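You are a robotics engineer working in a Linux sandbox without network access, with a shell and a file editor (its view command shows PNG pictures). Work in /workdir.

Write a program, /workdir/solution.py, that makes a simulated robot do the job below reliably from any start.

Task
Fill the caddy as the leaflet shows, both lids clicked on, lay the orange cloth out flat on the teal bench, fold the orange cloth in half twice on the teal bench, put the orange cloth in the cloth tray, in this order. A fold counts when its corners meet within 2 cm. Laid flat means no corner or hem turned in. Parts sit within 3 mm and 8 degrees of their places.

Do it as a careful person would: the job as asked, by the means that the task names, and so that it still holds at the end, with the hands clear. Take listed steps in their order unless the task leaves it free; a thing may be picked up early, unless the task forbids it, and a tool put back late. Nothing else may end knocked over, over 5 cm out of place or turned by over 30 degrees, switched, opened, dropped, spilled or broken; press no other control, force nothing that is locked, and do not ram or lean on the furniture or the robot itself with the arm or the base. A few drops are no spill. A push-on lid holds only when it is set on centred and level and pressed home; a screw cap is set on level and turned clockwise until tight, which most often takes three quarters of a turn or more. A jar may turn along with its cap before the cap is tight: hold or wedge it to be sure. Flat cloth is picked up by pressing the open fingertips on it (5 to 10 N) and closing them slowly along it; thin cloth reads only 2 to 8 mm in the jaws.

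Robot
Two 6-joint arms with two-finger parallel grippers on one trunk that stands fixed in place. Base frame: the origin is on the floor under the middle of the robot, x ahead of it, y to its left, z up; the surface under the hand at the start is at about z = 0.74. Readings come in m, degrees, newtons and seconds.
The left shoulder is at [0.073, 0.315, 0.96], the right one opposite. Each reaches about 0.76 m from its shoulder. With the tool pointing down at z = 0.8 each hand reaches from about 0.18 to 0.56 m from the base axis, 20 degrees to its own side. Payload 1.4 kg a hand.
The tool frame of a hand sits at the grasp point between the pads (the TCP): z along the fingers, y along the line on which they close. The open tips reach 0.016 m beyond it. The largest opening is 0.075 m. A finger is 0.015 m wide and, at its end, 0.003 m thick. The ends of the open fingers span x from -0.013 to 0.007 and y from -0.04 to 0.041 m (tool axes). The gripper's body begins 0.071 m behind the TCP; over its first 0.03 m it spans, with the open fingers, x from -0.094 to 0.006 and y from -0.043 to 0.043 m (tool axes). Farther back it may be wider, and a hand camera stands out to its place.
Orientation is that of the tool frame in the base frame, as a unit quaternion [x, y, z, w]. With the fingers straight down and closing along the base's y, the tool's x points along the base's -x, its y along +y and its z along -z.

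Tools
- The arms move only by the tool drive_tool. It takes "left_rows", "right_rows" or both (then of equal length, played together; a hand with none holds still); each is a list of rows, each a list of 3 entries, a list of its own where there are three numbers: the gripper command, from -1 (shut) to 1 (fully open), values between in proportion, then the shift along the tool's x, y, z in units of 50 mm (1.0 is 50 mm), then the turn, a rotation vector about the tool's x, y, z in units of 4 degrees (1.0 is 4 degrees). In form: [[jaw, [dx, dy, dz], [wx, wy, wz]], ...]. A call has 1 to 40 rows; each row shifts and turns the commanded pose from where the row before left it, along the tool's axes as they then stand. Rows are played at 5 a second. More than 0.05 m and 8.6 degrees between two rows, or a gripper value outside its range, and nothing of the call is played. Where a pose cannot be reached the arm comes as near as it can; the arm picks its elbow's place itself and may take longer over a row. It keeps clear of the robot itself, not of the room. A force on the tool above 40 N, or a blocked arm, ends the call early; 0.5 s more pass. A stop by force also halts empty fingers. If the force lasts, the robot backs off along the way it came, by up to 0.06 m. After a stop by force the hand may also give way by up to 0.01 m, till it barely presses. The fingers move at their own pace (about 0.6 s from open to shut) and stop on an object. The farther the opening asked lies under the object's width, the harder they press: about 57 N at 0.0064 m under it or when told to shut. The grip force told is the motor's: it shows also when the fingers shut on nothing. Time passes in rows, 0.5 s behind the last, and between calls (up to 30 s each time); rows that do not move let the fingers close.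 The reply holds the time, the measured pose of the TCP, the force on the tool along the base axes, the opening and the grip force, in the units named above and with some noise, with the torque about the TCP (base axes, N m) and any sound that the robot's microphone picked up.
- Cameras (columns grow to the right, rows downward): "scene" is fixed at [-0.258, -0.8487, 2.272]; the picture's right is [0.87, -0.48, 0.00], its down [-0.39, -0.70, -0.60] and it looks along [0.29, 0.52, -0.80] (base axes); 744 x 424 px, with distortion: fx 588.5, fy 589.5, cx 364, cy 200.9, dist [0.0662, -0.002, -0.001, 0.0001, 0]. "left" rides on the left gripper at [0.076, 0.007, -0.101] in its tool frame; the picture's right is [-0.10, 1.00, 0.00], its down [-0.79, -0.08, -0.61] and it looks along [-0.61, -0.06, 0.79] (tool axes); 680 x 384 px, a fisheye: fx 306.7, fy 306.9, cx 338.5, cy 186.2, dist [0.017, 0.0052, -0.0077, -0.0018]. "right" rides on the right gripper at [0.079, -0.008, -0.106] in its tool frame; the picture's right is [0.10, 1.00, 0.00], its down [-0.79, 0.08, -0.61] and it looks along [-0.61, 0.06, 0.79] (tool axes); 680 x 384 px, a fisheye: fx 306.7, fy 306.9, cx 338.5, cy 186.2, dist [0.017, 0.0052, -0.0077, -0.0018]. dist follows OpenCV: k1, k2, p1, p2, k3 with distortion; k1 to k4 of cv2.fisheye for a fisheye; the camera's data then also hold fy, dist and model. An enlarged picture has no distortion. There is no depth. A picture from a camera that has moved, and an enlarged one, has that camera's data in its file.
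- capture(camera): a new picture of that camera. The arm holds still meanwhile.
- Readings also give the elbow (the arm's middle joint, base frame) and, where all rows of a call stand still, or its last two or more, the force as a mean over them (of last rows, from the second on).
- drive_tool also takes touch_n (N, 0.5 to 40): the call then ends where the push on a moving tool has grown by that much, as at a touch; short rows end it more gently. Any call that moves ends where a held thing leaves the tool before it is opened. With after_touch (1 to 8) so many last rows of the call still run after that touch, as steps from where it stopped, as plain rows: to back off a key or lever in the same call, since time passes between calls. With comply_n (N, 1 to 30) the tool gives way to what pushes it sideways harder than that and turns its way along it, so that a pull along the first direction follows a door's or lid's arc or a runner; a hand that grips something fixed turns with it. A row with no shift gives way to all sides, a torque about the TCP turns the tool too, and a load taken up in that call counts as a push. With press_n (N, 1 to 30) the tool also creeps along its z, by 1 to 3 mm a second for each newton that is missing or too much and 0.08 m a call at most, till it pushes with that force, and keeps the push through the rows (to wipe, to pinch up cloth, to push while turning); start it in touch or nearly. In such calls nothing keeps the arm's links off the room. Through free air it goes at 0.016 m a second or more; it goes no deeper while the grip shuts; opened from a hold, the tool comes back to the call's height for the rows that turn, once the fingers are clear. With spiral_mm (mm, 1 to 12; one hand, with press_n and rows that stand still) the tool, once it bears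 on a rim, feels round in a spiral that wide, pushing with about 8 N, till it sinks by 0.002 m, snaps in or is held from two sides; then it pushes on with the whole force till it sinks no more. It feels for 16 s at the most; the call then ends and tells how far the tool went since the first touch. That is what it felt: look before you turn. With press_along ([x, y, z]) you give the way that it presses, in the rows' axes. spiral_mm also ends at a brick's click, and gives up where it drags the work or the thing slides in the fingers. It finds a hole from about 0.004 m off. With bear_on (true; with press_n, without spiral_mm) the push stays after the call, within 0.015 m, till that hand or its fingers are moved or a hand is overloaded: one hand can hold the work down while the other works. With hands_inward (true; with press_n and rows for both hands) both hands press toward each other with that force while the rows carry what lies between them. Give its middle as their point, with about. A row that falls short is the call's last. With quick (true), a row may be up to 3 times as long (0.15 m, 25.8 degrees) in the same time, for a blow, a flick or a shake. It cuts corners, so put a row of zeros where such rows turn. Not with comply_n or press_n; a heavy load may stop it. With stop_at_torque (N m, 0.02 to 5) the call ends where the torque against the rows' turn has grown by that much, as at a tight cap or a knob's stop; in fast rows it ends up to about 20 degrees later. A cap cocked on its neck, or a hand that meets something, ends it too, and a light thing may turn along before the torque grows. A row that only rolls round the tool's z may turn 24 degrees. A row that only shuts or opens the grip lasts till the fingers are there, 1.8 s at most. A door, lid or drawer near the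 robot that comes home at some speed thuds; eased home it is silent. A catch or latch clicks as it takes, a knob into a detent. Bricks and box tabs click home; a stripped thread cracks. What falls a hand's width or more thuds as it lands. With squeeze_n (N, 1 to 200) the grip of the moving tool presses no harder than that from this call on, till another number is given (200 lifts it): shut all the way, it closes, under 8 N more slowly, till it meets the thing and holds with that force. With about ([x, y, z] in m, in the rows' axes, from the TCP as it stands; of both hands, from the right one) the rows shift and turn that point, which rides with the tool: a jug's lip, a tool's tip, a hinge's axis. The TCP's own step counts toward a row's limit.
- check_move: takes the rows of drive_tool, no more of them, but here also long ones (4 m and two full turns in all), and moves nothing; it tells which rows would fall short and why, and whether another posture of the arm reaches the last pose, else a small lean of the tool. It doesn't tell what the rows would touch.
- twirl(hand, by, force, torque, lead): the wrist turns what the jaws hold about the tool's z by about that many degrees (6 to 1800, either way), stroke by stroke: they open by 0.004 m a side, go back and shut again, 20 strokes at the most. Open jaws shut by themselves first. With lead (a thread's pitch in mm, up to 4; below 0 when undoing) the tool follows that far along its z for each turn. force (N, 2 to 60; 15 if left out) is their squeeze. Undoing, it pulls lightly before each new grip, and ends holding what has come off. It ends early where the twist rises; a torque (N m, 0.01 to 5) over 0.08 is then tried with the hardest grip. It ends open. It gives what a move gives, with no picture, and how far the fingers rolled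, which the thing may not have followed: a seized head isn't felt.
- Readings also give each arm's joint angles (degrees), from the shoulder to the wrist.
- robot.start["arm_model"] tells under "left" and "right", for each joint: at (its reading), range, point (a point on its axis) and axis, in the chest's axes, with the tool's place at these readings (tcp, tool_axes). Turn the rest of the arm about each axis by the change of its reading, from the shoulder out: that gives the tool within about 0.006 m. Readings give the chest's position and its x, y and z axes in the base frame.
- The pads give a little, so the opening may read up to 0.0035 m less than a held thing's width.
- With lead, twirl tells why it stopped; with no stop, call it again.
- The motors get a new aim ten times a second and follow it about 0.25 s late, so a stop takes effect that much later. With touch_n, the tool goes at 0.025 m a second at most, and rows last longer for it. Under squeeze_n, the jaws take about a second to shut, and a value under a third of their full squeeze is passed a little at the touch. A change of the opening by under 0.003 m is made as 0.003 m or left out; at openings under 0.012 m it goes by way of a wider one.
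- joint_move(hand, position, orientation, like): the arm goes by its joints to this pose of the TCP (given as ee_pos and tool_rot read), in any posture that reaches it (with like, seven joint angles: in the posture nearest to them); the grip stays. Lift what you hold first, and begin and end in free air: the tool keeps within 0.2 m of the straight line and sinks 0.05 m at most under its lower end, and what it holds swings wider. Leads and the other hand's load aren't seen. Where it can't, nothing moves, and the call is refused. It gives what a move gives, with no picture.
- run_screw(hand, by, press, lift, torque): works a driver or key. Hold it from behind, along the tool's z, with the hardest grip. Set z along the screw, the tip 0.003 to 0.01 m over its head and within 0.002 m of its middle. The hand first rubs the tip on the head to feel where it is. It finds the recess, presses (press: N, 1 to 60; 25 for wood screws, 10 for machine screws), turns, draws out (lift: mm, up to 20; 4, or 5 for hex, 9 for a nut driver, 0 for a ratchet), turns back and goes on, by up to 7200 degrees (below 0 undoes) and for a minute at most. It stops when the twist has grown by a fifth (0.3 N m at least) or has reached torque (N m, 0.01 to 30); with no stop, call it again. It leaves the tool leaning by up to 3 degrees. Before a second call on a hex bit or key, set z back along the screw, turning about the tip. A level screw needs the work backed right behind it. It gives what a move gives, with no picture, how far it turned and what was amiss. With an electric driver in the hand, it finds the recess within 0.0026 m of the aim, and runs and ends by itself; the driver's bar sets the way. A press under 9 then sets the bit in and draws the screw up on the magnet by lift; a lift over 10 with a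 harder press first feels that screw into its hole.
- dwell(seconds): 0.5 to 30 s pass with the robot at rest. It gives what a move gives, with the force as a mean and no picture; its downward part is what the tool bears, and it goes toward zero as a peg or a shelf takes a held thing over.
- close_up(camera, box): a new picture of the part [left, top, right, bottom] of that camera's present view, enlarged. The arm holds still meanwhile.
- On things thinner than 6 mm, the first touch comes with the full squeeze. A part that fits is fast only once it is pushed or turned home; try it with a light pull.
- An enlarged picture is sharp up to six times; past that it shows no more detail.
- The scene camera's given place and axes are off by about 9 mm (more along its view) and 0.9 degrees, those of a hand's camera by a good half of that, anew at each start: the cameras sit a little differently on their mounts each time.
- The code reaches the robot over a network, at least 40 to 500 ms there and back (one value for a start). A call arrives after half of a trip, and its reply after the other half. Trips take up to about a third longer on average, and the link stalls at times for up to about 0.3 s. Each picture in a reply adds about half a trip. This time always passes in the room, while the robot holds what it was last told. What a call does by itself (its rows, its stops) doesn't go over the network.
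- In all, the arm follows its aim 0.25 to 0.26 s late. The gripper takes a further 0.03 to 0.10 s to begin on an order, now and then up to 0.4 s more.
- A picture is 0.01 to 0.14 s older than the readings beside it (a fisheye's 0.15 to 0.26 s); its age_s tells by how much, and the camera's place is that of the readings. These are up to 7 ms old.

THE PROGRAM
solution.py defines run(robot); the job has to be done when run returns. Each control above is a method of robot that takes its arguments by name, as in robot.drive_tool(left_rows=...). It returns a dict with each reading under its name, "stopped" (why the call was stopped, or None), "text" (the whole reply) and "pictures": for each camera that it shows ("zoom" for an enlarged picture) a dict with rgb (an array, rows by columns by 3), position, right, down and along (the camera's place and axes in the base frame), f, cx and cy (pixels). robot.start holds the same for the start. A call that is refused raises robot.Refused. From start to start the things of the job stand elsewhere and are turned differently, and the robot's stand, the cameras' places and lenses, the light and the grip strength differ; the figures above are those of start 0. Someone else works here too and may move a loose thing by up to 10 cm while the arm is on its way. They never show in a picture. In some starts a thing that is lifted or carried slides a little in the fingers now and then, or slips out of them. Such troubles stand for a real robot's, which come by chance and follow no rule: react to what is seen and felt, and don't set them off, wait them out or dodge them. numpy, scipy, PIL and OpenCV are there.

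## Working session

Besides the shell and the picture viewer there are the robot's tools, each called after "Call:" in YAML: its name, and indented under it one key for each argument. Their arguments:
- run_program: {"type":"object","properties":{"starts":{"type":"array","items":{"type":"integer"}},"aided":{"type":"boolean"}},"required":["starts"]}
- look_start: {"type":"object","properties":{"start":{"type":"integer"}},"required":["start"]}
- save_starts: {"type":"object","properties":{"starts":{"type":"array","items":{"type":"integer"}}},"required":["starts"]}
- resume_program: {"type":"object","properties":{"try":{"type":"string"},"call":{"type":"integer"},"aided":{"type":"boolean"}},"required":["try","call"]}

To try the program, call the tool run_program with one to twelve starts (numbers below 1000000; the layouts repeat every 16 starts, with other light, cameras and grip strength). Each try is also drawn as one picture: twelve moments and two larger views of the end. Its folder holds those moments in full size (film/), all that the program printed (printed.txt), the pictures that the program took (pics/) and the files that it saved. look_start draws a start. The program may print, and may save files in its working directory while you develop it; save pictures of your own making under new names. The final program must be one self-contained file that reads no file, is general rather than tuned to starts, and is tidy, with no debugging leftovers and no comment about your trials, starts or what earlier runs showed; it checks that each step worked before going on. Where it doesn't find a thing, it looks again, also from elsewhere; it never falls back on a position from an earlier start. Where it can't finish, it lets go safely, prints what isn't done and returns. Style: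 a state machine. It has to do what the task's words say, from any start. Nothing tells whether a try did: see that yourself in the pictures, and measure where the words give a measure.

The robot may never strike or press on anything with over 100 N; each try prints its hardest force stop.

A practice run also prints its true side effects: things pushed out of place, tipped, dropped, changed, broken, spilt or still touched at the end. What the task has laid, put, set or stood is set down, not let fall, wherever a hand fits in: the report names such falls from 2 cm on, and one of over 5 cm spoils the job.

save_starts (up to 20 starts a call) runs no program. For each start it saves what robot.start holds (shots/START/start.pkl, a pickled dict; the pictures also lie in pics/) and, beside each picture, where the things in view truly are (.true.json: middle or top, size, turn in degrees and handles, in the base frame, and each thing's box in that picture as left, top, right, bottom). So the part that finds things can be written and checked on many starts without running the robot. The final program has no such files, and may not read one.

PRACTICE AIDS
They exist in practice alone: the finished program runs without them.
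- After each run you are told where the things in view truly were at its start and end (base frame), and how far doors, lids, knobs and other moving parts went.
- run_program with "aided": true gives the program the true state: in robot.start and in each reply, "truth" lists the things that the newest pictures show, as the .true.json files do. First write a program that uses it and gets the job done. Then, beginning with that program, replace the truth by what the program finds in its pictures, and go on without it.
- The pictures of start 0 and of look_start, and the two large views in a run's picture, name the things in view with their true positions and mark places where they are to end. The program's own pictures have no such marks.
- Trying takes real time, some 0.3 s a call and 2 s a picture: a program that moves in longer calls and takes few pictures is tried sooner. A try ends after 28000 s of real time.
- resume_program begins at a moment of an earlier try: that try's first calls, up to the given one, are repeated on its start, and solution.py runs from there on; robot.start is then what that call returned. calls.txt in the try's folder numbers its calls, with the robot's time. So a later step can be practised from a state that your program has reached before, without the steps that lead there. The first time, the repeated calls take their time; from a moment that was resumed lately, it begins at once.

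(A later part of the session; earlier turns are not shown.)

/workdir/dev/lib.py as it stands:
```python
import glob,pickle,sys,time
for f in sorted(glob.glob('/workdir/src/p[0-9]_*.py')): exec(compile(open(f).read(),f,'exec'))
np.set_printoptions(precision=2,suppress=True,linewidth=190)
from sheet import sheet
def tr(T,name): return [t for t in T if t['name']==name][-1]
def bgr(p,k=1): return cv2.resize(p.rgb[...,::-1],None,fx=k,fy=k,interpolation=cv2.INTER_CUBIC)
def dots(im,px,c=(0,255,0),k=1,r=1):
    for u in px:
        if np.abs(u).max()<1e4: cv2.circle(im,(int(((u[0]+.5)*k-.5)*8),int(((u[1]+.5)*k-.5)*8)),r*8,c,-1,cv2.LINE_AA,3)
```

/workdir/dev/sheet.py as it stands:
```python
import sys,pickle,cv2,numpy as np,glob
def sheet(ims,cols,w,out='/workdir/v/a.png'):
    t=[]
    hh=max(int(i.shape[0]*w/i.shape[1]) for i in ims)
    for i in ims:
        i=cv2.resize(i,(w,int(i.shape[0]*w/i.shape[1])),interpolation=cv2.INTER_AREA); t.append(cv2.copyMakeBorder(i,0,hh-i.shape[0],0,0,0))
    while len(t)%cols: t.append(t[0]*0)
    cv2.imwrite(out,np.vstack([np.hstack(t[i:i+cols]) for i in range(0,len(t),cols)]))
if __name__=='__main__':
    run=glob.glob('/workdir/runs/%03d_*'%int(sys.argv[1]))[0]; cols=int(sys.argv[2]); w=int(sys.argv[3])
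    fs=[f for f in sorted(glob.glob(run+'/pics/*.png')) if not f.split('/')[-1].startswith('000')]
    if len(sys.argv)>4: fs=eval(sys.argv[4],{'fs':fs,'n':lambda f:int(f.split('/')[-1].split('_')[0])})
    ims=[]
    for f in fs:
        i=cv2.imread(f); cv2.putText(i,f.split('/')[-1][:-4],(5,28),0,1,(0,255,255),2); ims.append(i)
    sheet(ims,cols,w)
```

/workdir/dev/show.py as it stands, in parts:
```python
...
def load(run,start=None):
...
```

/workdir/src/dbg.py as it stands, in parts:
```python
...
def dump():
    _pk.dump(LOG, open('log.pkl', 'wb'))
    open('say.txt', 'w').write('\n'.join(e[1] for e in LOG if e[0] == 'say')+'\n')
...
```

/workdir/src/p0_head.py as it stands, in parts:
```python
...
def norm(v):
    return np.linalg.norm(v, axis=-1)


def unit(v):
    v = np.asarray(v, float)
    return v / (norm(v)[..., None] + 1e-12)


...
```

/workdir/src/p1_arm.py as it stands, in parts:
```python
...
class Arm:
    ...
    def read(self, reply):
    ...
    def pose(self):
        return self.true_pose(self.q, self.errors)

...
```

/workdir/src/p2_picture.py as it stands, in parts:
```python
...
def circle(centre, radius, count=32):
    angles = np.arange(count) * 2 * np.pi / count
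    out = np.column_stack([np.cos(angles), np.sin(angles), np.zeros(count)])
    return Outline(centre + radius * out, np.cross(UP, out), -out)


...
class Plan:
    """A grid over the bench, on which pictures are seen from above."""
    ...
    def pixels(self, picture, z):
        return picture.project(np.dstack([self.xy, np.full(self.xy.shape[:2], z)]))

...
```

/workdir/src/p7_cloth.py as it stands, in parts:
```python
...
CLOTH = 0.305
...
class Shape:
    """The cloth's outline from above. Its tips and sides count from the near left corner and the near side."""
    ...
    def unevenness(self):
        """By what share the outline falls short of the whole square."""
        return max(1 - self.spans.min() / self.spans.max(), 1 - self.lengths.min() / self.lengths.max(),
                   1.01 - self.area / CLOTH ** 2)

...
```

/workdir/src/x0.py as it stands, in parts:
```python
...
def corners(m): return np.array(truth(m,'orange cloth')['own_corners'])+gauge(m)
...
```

View /workdir/v/a.png

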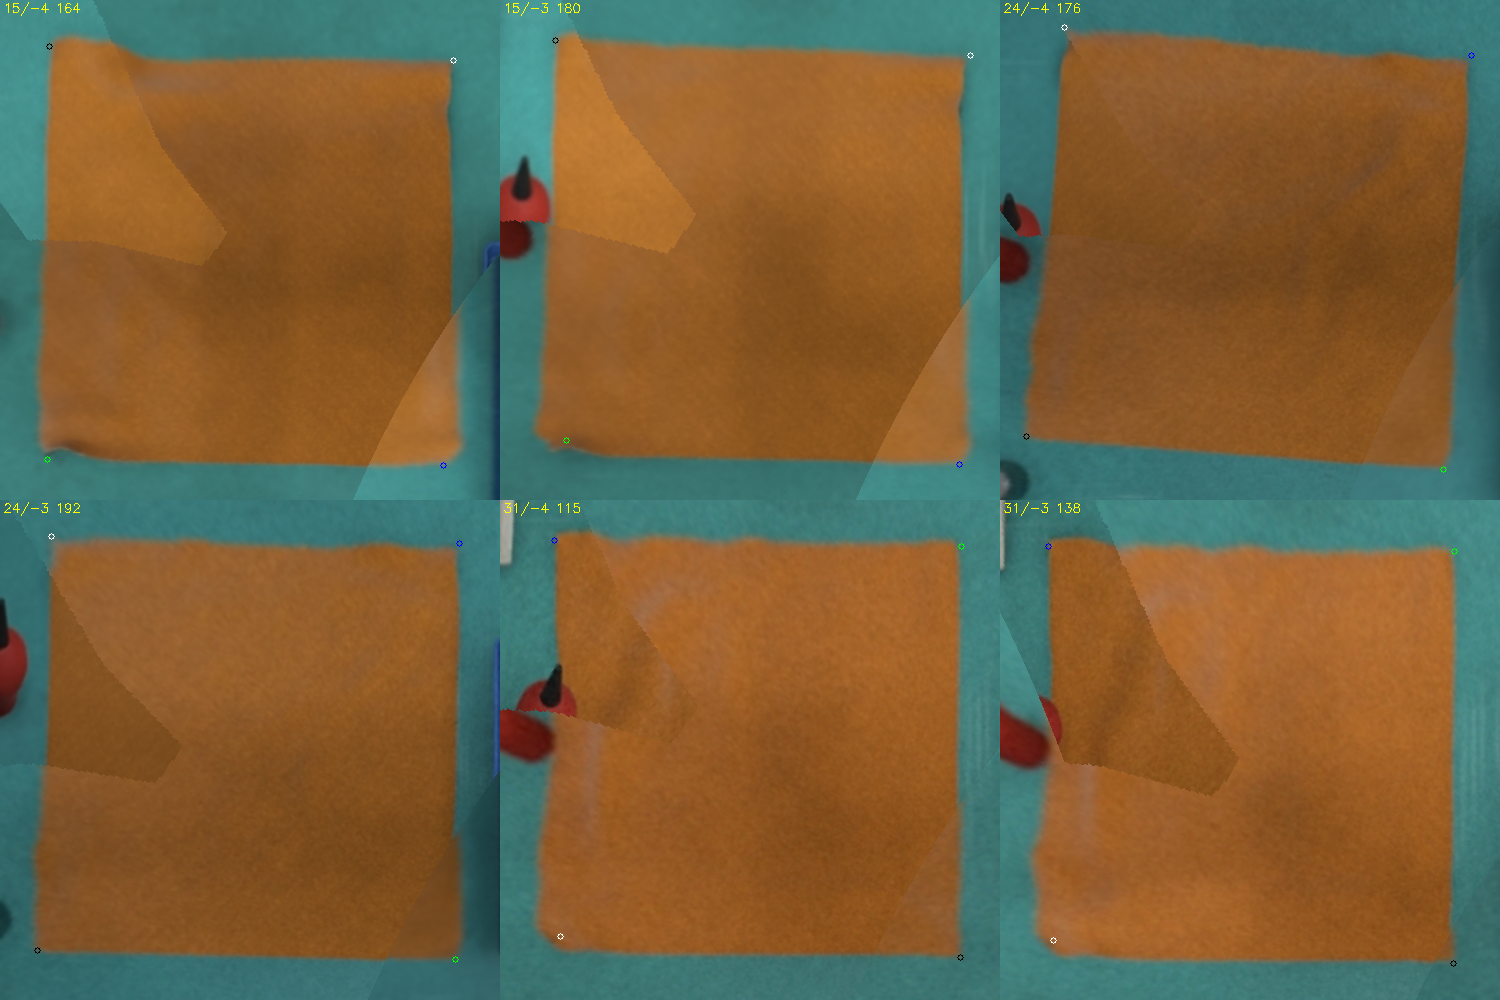

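```bash
cd /workdir/dev; cat tk4.py; grep -hA3 "fold_once" ../runs/103_start{24,16,15,31,8,2}/say.txt | grep " pinch "; python3 - <<'E'
from show import *
ims=[]
for s in (24,16,2,15):
    LOG,calls,P=load(103,s)
    n=[int(e[1].split()[2]) for e in LOG if e[0]=='say' and 'peek pinched' in e[1]][0]
    ims.append(np.array(list(calls[n][4]['pictures'].values())[0]['rgb'])[:260,:,::-1])
cv2.imwrite('/workdir/v/a.png',np.vstack([np.hstack(ims[:2]),np.hstack(ims[2:])]))
E
grep -n "class Plan" -A32 ../src/p2_picture.py; grep -n "def colour" -A12 ../src/p2_picture.py
```

```text
"""tk4.py RUN:START:see:cornerpos ... zoom on a corner in all four pictures"""
from show import *
import sys
ims=[]
for a in sys.argv[1:]:
    run,s,j,pos=map(int,a.split(':')); LOG,calls,P=load(run,s); E=[e for e in LOG if e[0]=='see']; e=E[j]; n=e[1]
    tip=e[4][pos]; pl=Plan(tip-.055,tip+.055,.11/250); ps=[P[q] for q in range(n-4,n+1) if q in P and P[q].tool.p[2]>.88]
    ps=sorted(ps,key=lambda p:-p.read(p.clear,pl.pixels(p,.742)).mean()+norm(p.pose.p[:2]-tip))[:1]
    for p in ps:
        im=np.uint8(p.read(p.rgb,pl.pixels(p,.742)))[...,::-1].copy()
        for i,q in enumerate(e[5]): u=pl.index(q); cv2.circle(im,(int(u[1]),int(u[0])),3,(0,0,0),1)
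        z=e[5][np.argmin(norm(e[5][:,:2]-tip))][2]
        im=im[::-1,::-1][:250,:250].copy(); cv2.putText(im,f'{a} z{z*1e3-740:.0f}',(3,12),0,.42,(0,255,255),1); ims.append(im)
    del LOG,calls,P
k=6; ims+=[ims[0]*0]*(-len(ims)%k); cv2.imwrite('/workdir/v/a.png',np.vstack([np.hstack(ims[i:i+k]) for i in range(0,len(ims),k)]))
  pinch 203 l -92/0/0 w1.8 [439, 92, 742] r -92/-0/1 w1.9 [434, -188, 738]
  pinch 184 l -93/0/0 w1.7 [447, 154, 741] r -87/-0/-1 w1.9 [430, -126, 737]
  pinch 189 l -91/0/-0 w1.8 [431, 166, 740] r -92/-0/-0 w2.2 [422, -120, 738]
  pinch 146 l -85/0/-0 w1.8 [434, 178, 740] r -91/-0/-0 w2.0 [430, -102, 739]
  pinch 153 l -92/0/0 w2.2 [436, 99, 740] r -91/0/0 w2.1 [425, -185, 738]
  pinch 133 l -91/0/-0 w1.8 [440, 91, 740] r -91/0/-0 w1.8 [436, -193, 739]
177:class Plan:
178-    """A grid over the bench, on which pictures are seen from above."""
179-
180-    def __init__(self, low, high, cell):
181-        self.low, self.cell = np.array(low), cell
182-        self.xy = np.stack(np.meshgrid(*(np.arange(a, b, cell) for a, b in zip(low, high)), indexing="ij"), -1)
183-
184-    def pixels(self, picture, z):
185-        return picture.project(np.dstack([self.xy, np.full(self.xy.shape[:2], z)]))
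186-
187-    def view(self, picture, image, z):
188-        return picture.read(image * picture.clear, self.pixels(picture, z))
189-
190-    def index(self, points):
191-        return (np.asarray(points)[..., :2] - self.low) / self.cell
192-
193-    def place(self, index):
194-        return self.low + np.asarray(index) * self.cell
62:    def colour(self, name):
63-        """The mask of one colour."""
64-        if name == "dark":
65-            return (self.value < 0.42) & (self.saturation < 0.33)
66-        if name == "pale":
67-            return (self.value > 0.4) & (self.saturation < 0.25)
68-        if name == "bare":
69-            return self.saturation < 0.33
70-        low, high = HUES[name]
71-        floor = {"teal": 0.28, "orange": 0.55, "yellow": 0.5, "red": 0.45}.get(name, 0.38)
72-        return ((self.hue - low) % 360 < high - low) & (self.saturation > floor) & (self.value > 0.12)
73-
74-    def mix(self, *weights):
```

View /workdir/v/a.png

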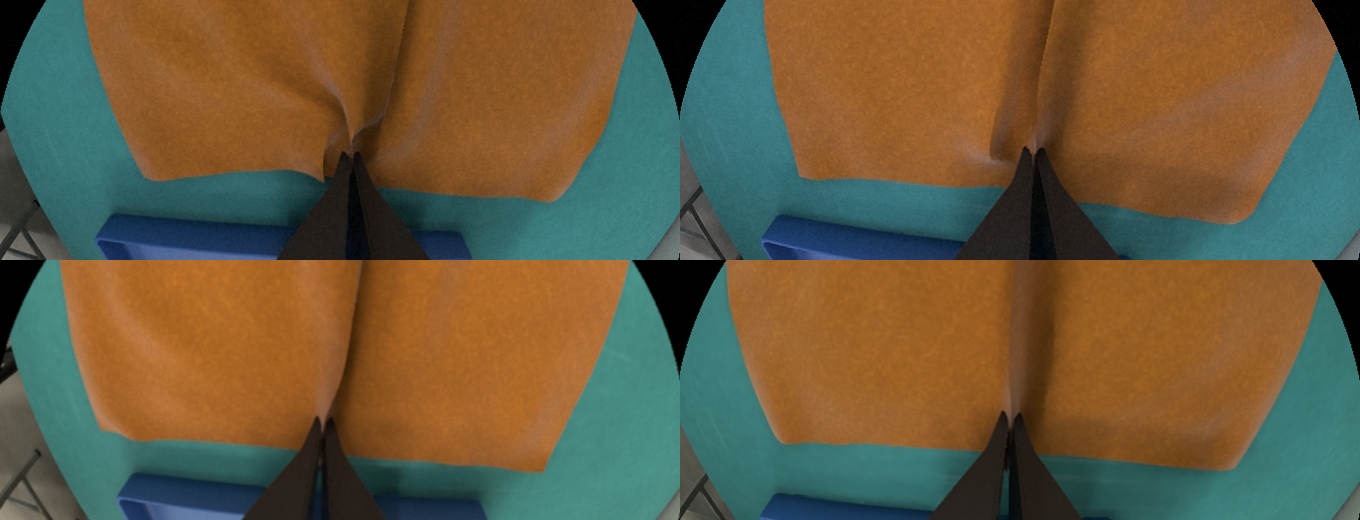

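```bash
cd /workdir/dev; python3 tk4.py 103:15:-3:0 103:15:-4:0 103:31:-3:0 103:31:-4:0 103:8:-3:0 103:24:-7:1 103:18:-4:1 103:18:-5:1 103:18:-6:1 103:18:-3:1 103:12:-6:0 103:4:-2:1
```

```text
(no output)
```

View /workdir/v/a.png

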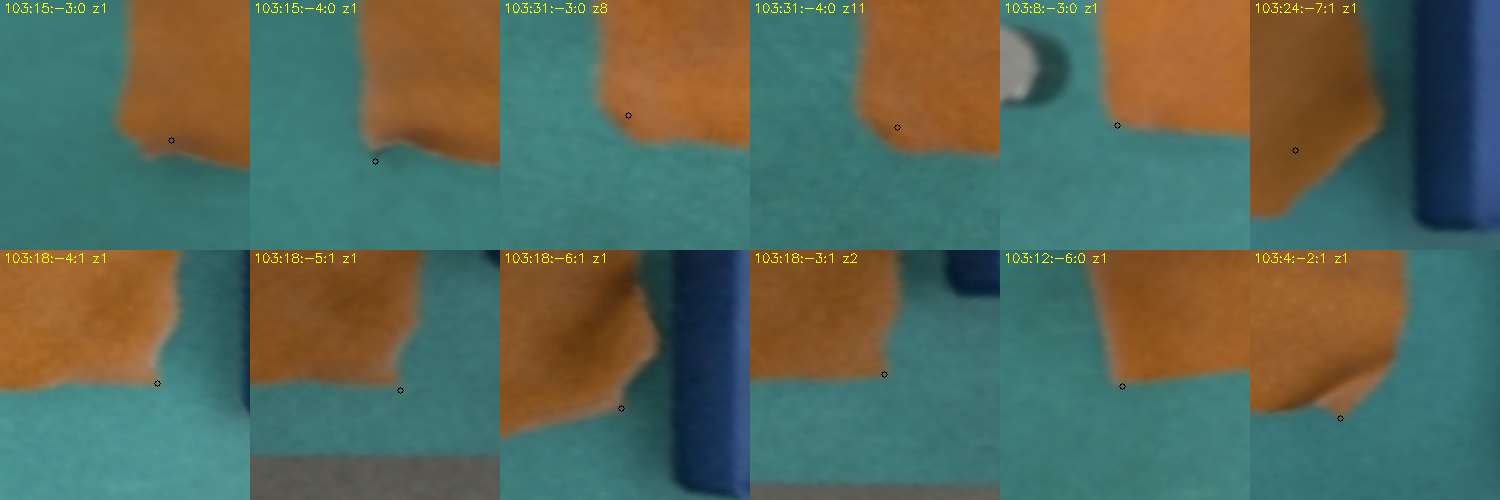

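```bash
cd /workdir/dev; cat > tk5.py <<'E'
from show import *
import os
rows=[]
for d in sorted(glob.glob('/workdir/runs/09[89]_*')+glob.glob('/workdir/runs/10[23]_*')):
    run,s=d.split('/')[-1].split('_start'); LOG,calls,P=load(int(run),s); E=[e for e in LOG if e[0]=='see']
    for j,e in enumerate(E):
        try: sh=Shape(e[3])
        except Exception: continue
        if sh.area<.97*CLOTH**2 or sh.unevenness()>.085: continue
        n=e[1]; ps=[P[q] for q in range(n-4,n+1) if q in P and P[q].tool.p[2]>.88]
        for k in range(4):
            tip=sh.tips[k][:2]; pl=Plan(tip-.05,tip+.05,.001)
            best=sorted(ps,key=lambda p:-p.read(p.clear,pl.pixels(p,.742)).mean()+norm(p.pose.p[:2]-tip))[0]
            im=np.uint8(best.read(best.rgb,pl.pixels(best,.742)))[:100,:100]
            c=e[5][np.argmin(norm(e[5][:,:2]-tip))]
            rows.append(dict(id=f'{run}:{s}:{j}:{k}',outline=e[3],tip=tip,c=c,all=e[5],im=im,blunt=sh.bluntness[k],U=sh.unevenness()))
    del LOG,calls,P
pickle.dump(rows,open('/tmp/corners.pkl','wb')); print(len(rows))
E
python3 tk5.py; cat > tk6.py <<'E'
from lib import *
rows=pickle.load(open('/tmp/corners.pkl','rb'))
def ang(o,tip,r):
    best=180
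    for i in np.flatnonzero(norm(o-tip)<.02):
        q=np.roll(o,-i,0)-o[i]; far=np.flatnonzero(norm(q)>r); a,b=unit(q[far[0]:far[0]+3].mean(0)),unit(q[far[-1]-2:far[-1]+1].mean(0))
        best=min(best,np.degrees(np.arccos(np.clip(a@b,-1,1))))
    return best
for r in rows:
    r['a']=ang(r['outline'],r['tip'],.014); r['in']=cv2.pointPolygonTest(np.float32(r['outline']*1e3),tuple(map(float,r['c'][:2]*1e3)),True)
rows.sort(key=lambda r:-r['a'])
print(np.histogram([r['a'] for r in rows],np.arange(60,150,5)))
ims=[]
for r in rows[:84]:
    im=cv2.resize(r['im'][::-1,::-1,::-1][10:90,10:90],(125,125),interpolation=cv2.INTER_CUBIC); u=62.5-(r['c'][:2]-r['tip'])*1e3*125/80
    cv2.circle(im,(int(u[1]),int(u[0])),2,(0,0,0),1); cv2.putText(im,'%.0f b%.0f z%.0f'%(r['a'],r['blunt']*1e3,r['c'][2]*1e3-740),(2,12),0,.42,(0,255,255),1); cv2.putText(im,r['id'],(2,121),0,.35,(255,255,255),1); ims.append(im)
cv2.imwrite('/workdir/v/a.png',np.vstack([np.hstack(ims[i:i+12]) for i in range(0,84,12)]))
print([(r['id'],round(r['a']),round(r['in'])) for r in rows[84:] if r['in']>4])
E
python3 tk6.py
```

```text
396
(array([ 0,  2,  5,  8, 13, 24, 56, 67, 63, 48, 45, 31, 16,  7,  5,  3,  0]), array([ 60,  65,  70,  75,  80,  85,  90,  95, 100, 105, 110, 115, 120, 125, 130, 135, 140, 145]))
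[('099:7:11:1', 112, 20), ('099:7:8:1', 110, 21), ('098:9:8:1', 109, 8), ('099:7:9:1', 108, 20), ('098:4:4:2', 107, 7), ('099:7:12:1', 106, 20), ('099:7:7:1', 106, 21), ('099:7:4:1', 105, 21), ('098:11:6:3', 104, 14), ('098:9:7:1', 103, 8), ('098:6:3:3', 99, 10), ('099:7:3:1', 94, 18)]
```

View /workdir/v/a.png

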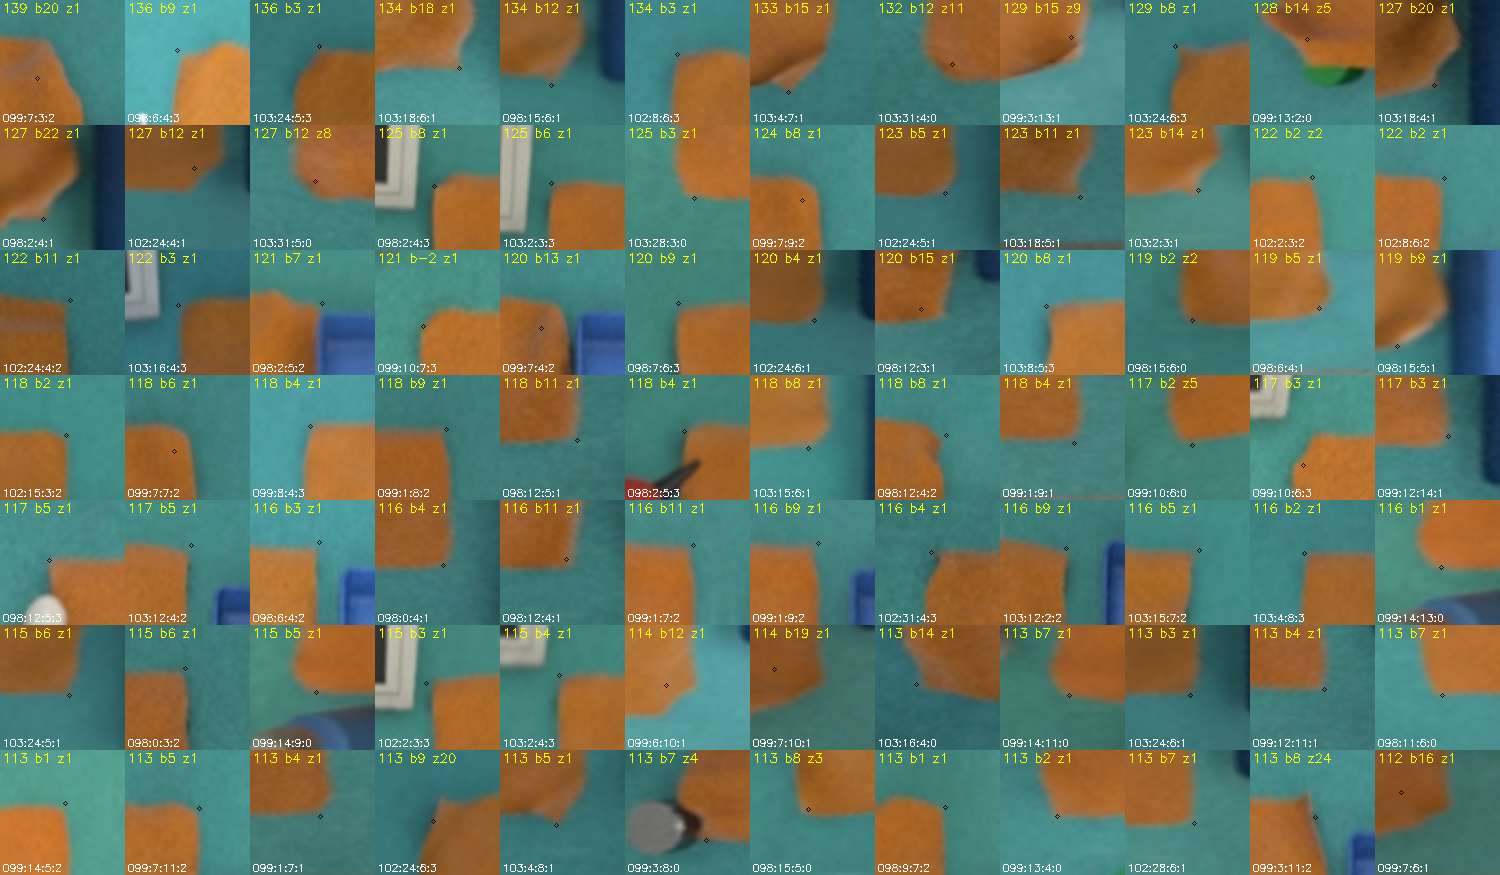

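```bash
cd /workdir/runs; grep -hE "^see|pinch |TROU|drop" 103_start0/say.txt | sed -E 's/ blunt \[[^]]*\]//; s/ MAX.*//; s/, /,/g' | cut -c1-130; cd ../dev; python3 fv2.py 103 370 4 0
```

```text
see th 36 A0.30 U0.705 at [363,-36] len [144,210,117,216] open 0.31 top 57
  pinch 44 l -65/46/-1 w2.0 [279,-3,744] r 22/0/3 w7.1 [310,-107,739]
  drop 50 l -65/22/0 w2.0 [268,70,767] r -9/-12/1 w7.1 [263,-63,765]
see th 59 A0.55 U0.465 at [369,-2] len [215,258,208,259] open 0.53 top 42
  pinch 68 l -88/33/-4 w4.3 [484,83,741] r -41/0/0 w3.9 [273,67,740]
  drop 73 l 0/-8/-1 w3.6 [264,110,763] r 46/-3/1 w3.7 [264,-97,763]
see th 82 A0.61 U0.404 at [338,1] len [263,210,249,227] open 0.58 top 35
  pinch 91 l 32/-0/-0 w0.0 [413,100,741] r -40/1/0 w2.7 [414,-104,739]
TROUBLE spread_cloth 91 Trouble('the cloth is not in the fingers') shut 
see th 102 A0.58 U0.428 at [334,0] len [291,199,211,236] open 0.57 top 30
  pinch 113 l -68/0/-0 w2.0 [244,135,741] r 58/0/0 w0.7 [251,-141,738]
TROUBLE spread_cloth 113 Trouble('the cloth is not in the fingers') shut 
see th 124 A0.57 U0.436 at [335,-1] len [279,199,223,230] open 0.56 top 35
  pinch 137 l 26/0/0 w1.7 [409,87,741] r -23/-0/1 w2.7 [407,-88,739]
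TROUBLE spread_cloth 139 Trouble('the cloth is not in the fingers') swing 
see th 151 A0.18 U0.832 at [331,-100] len [145,114,160,108] open 0.19 top 64
  pinch 164 l -65/45/1 w2.0 [306,-51,743] r 90/32/-1 w2.2 [311,-150,740]
  drop 171 l -83/20/0 w2.0 [264,81,767] r 95/16/-0 w2.2 [266,-74,765]
see th 183 A0.20 U0.813 at [291,50] len [178,114,137,113] open 0.21 top 54
  pinch 196 l 20/-1/-2 w4.1 [322,111,742] r 73/49/1 w2.2 [344,27,741]
  drop 205 l -1/26/-0 w2.6 [605,95,758] r 53/33/0 w2.0 [612,-82,767]
```

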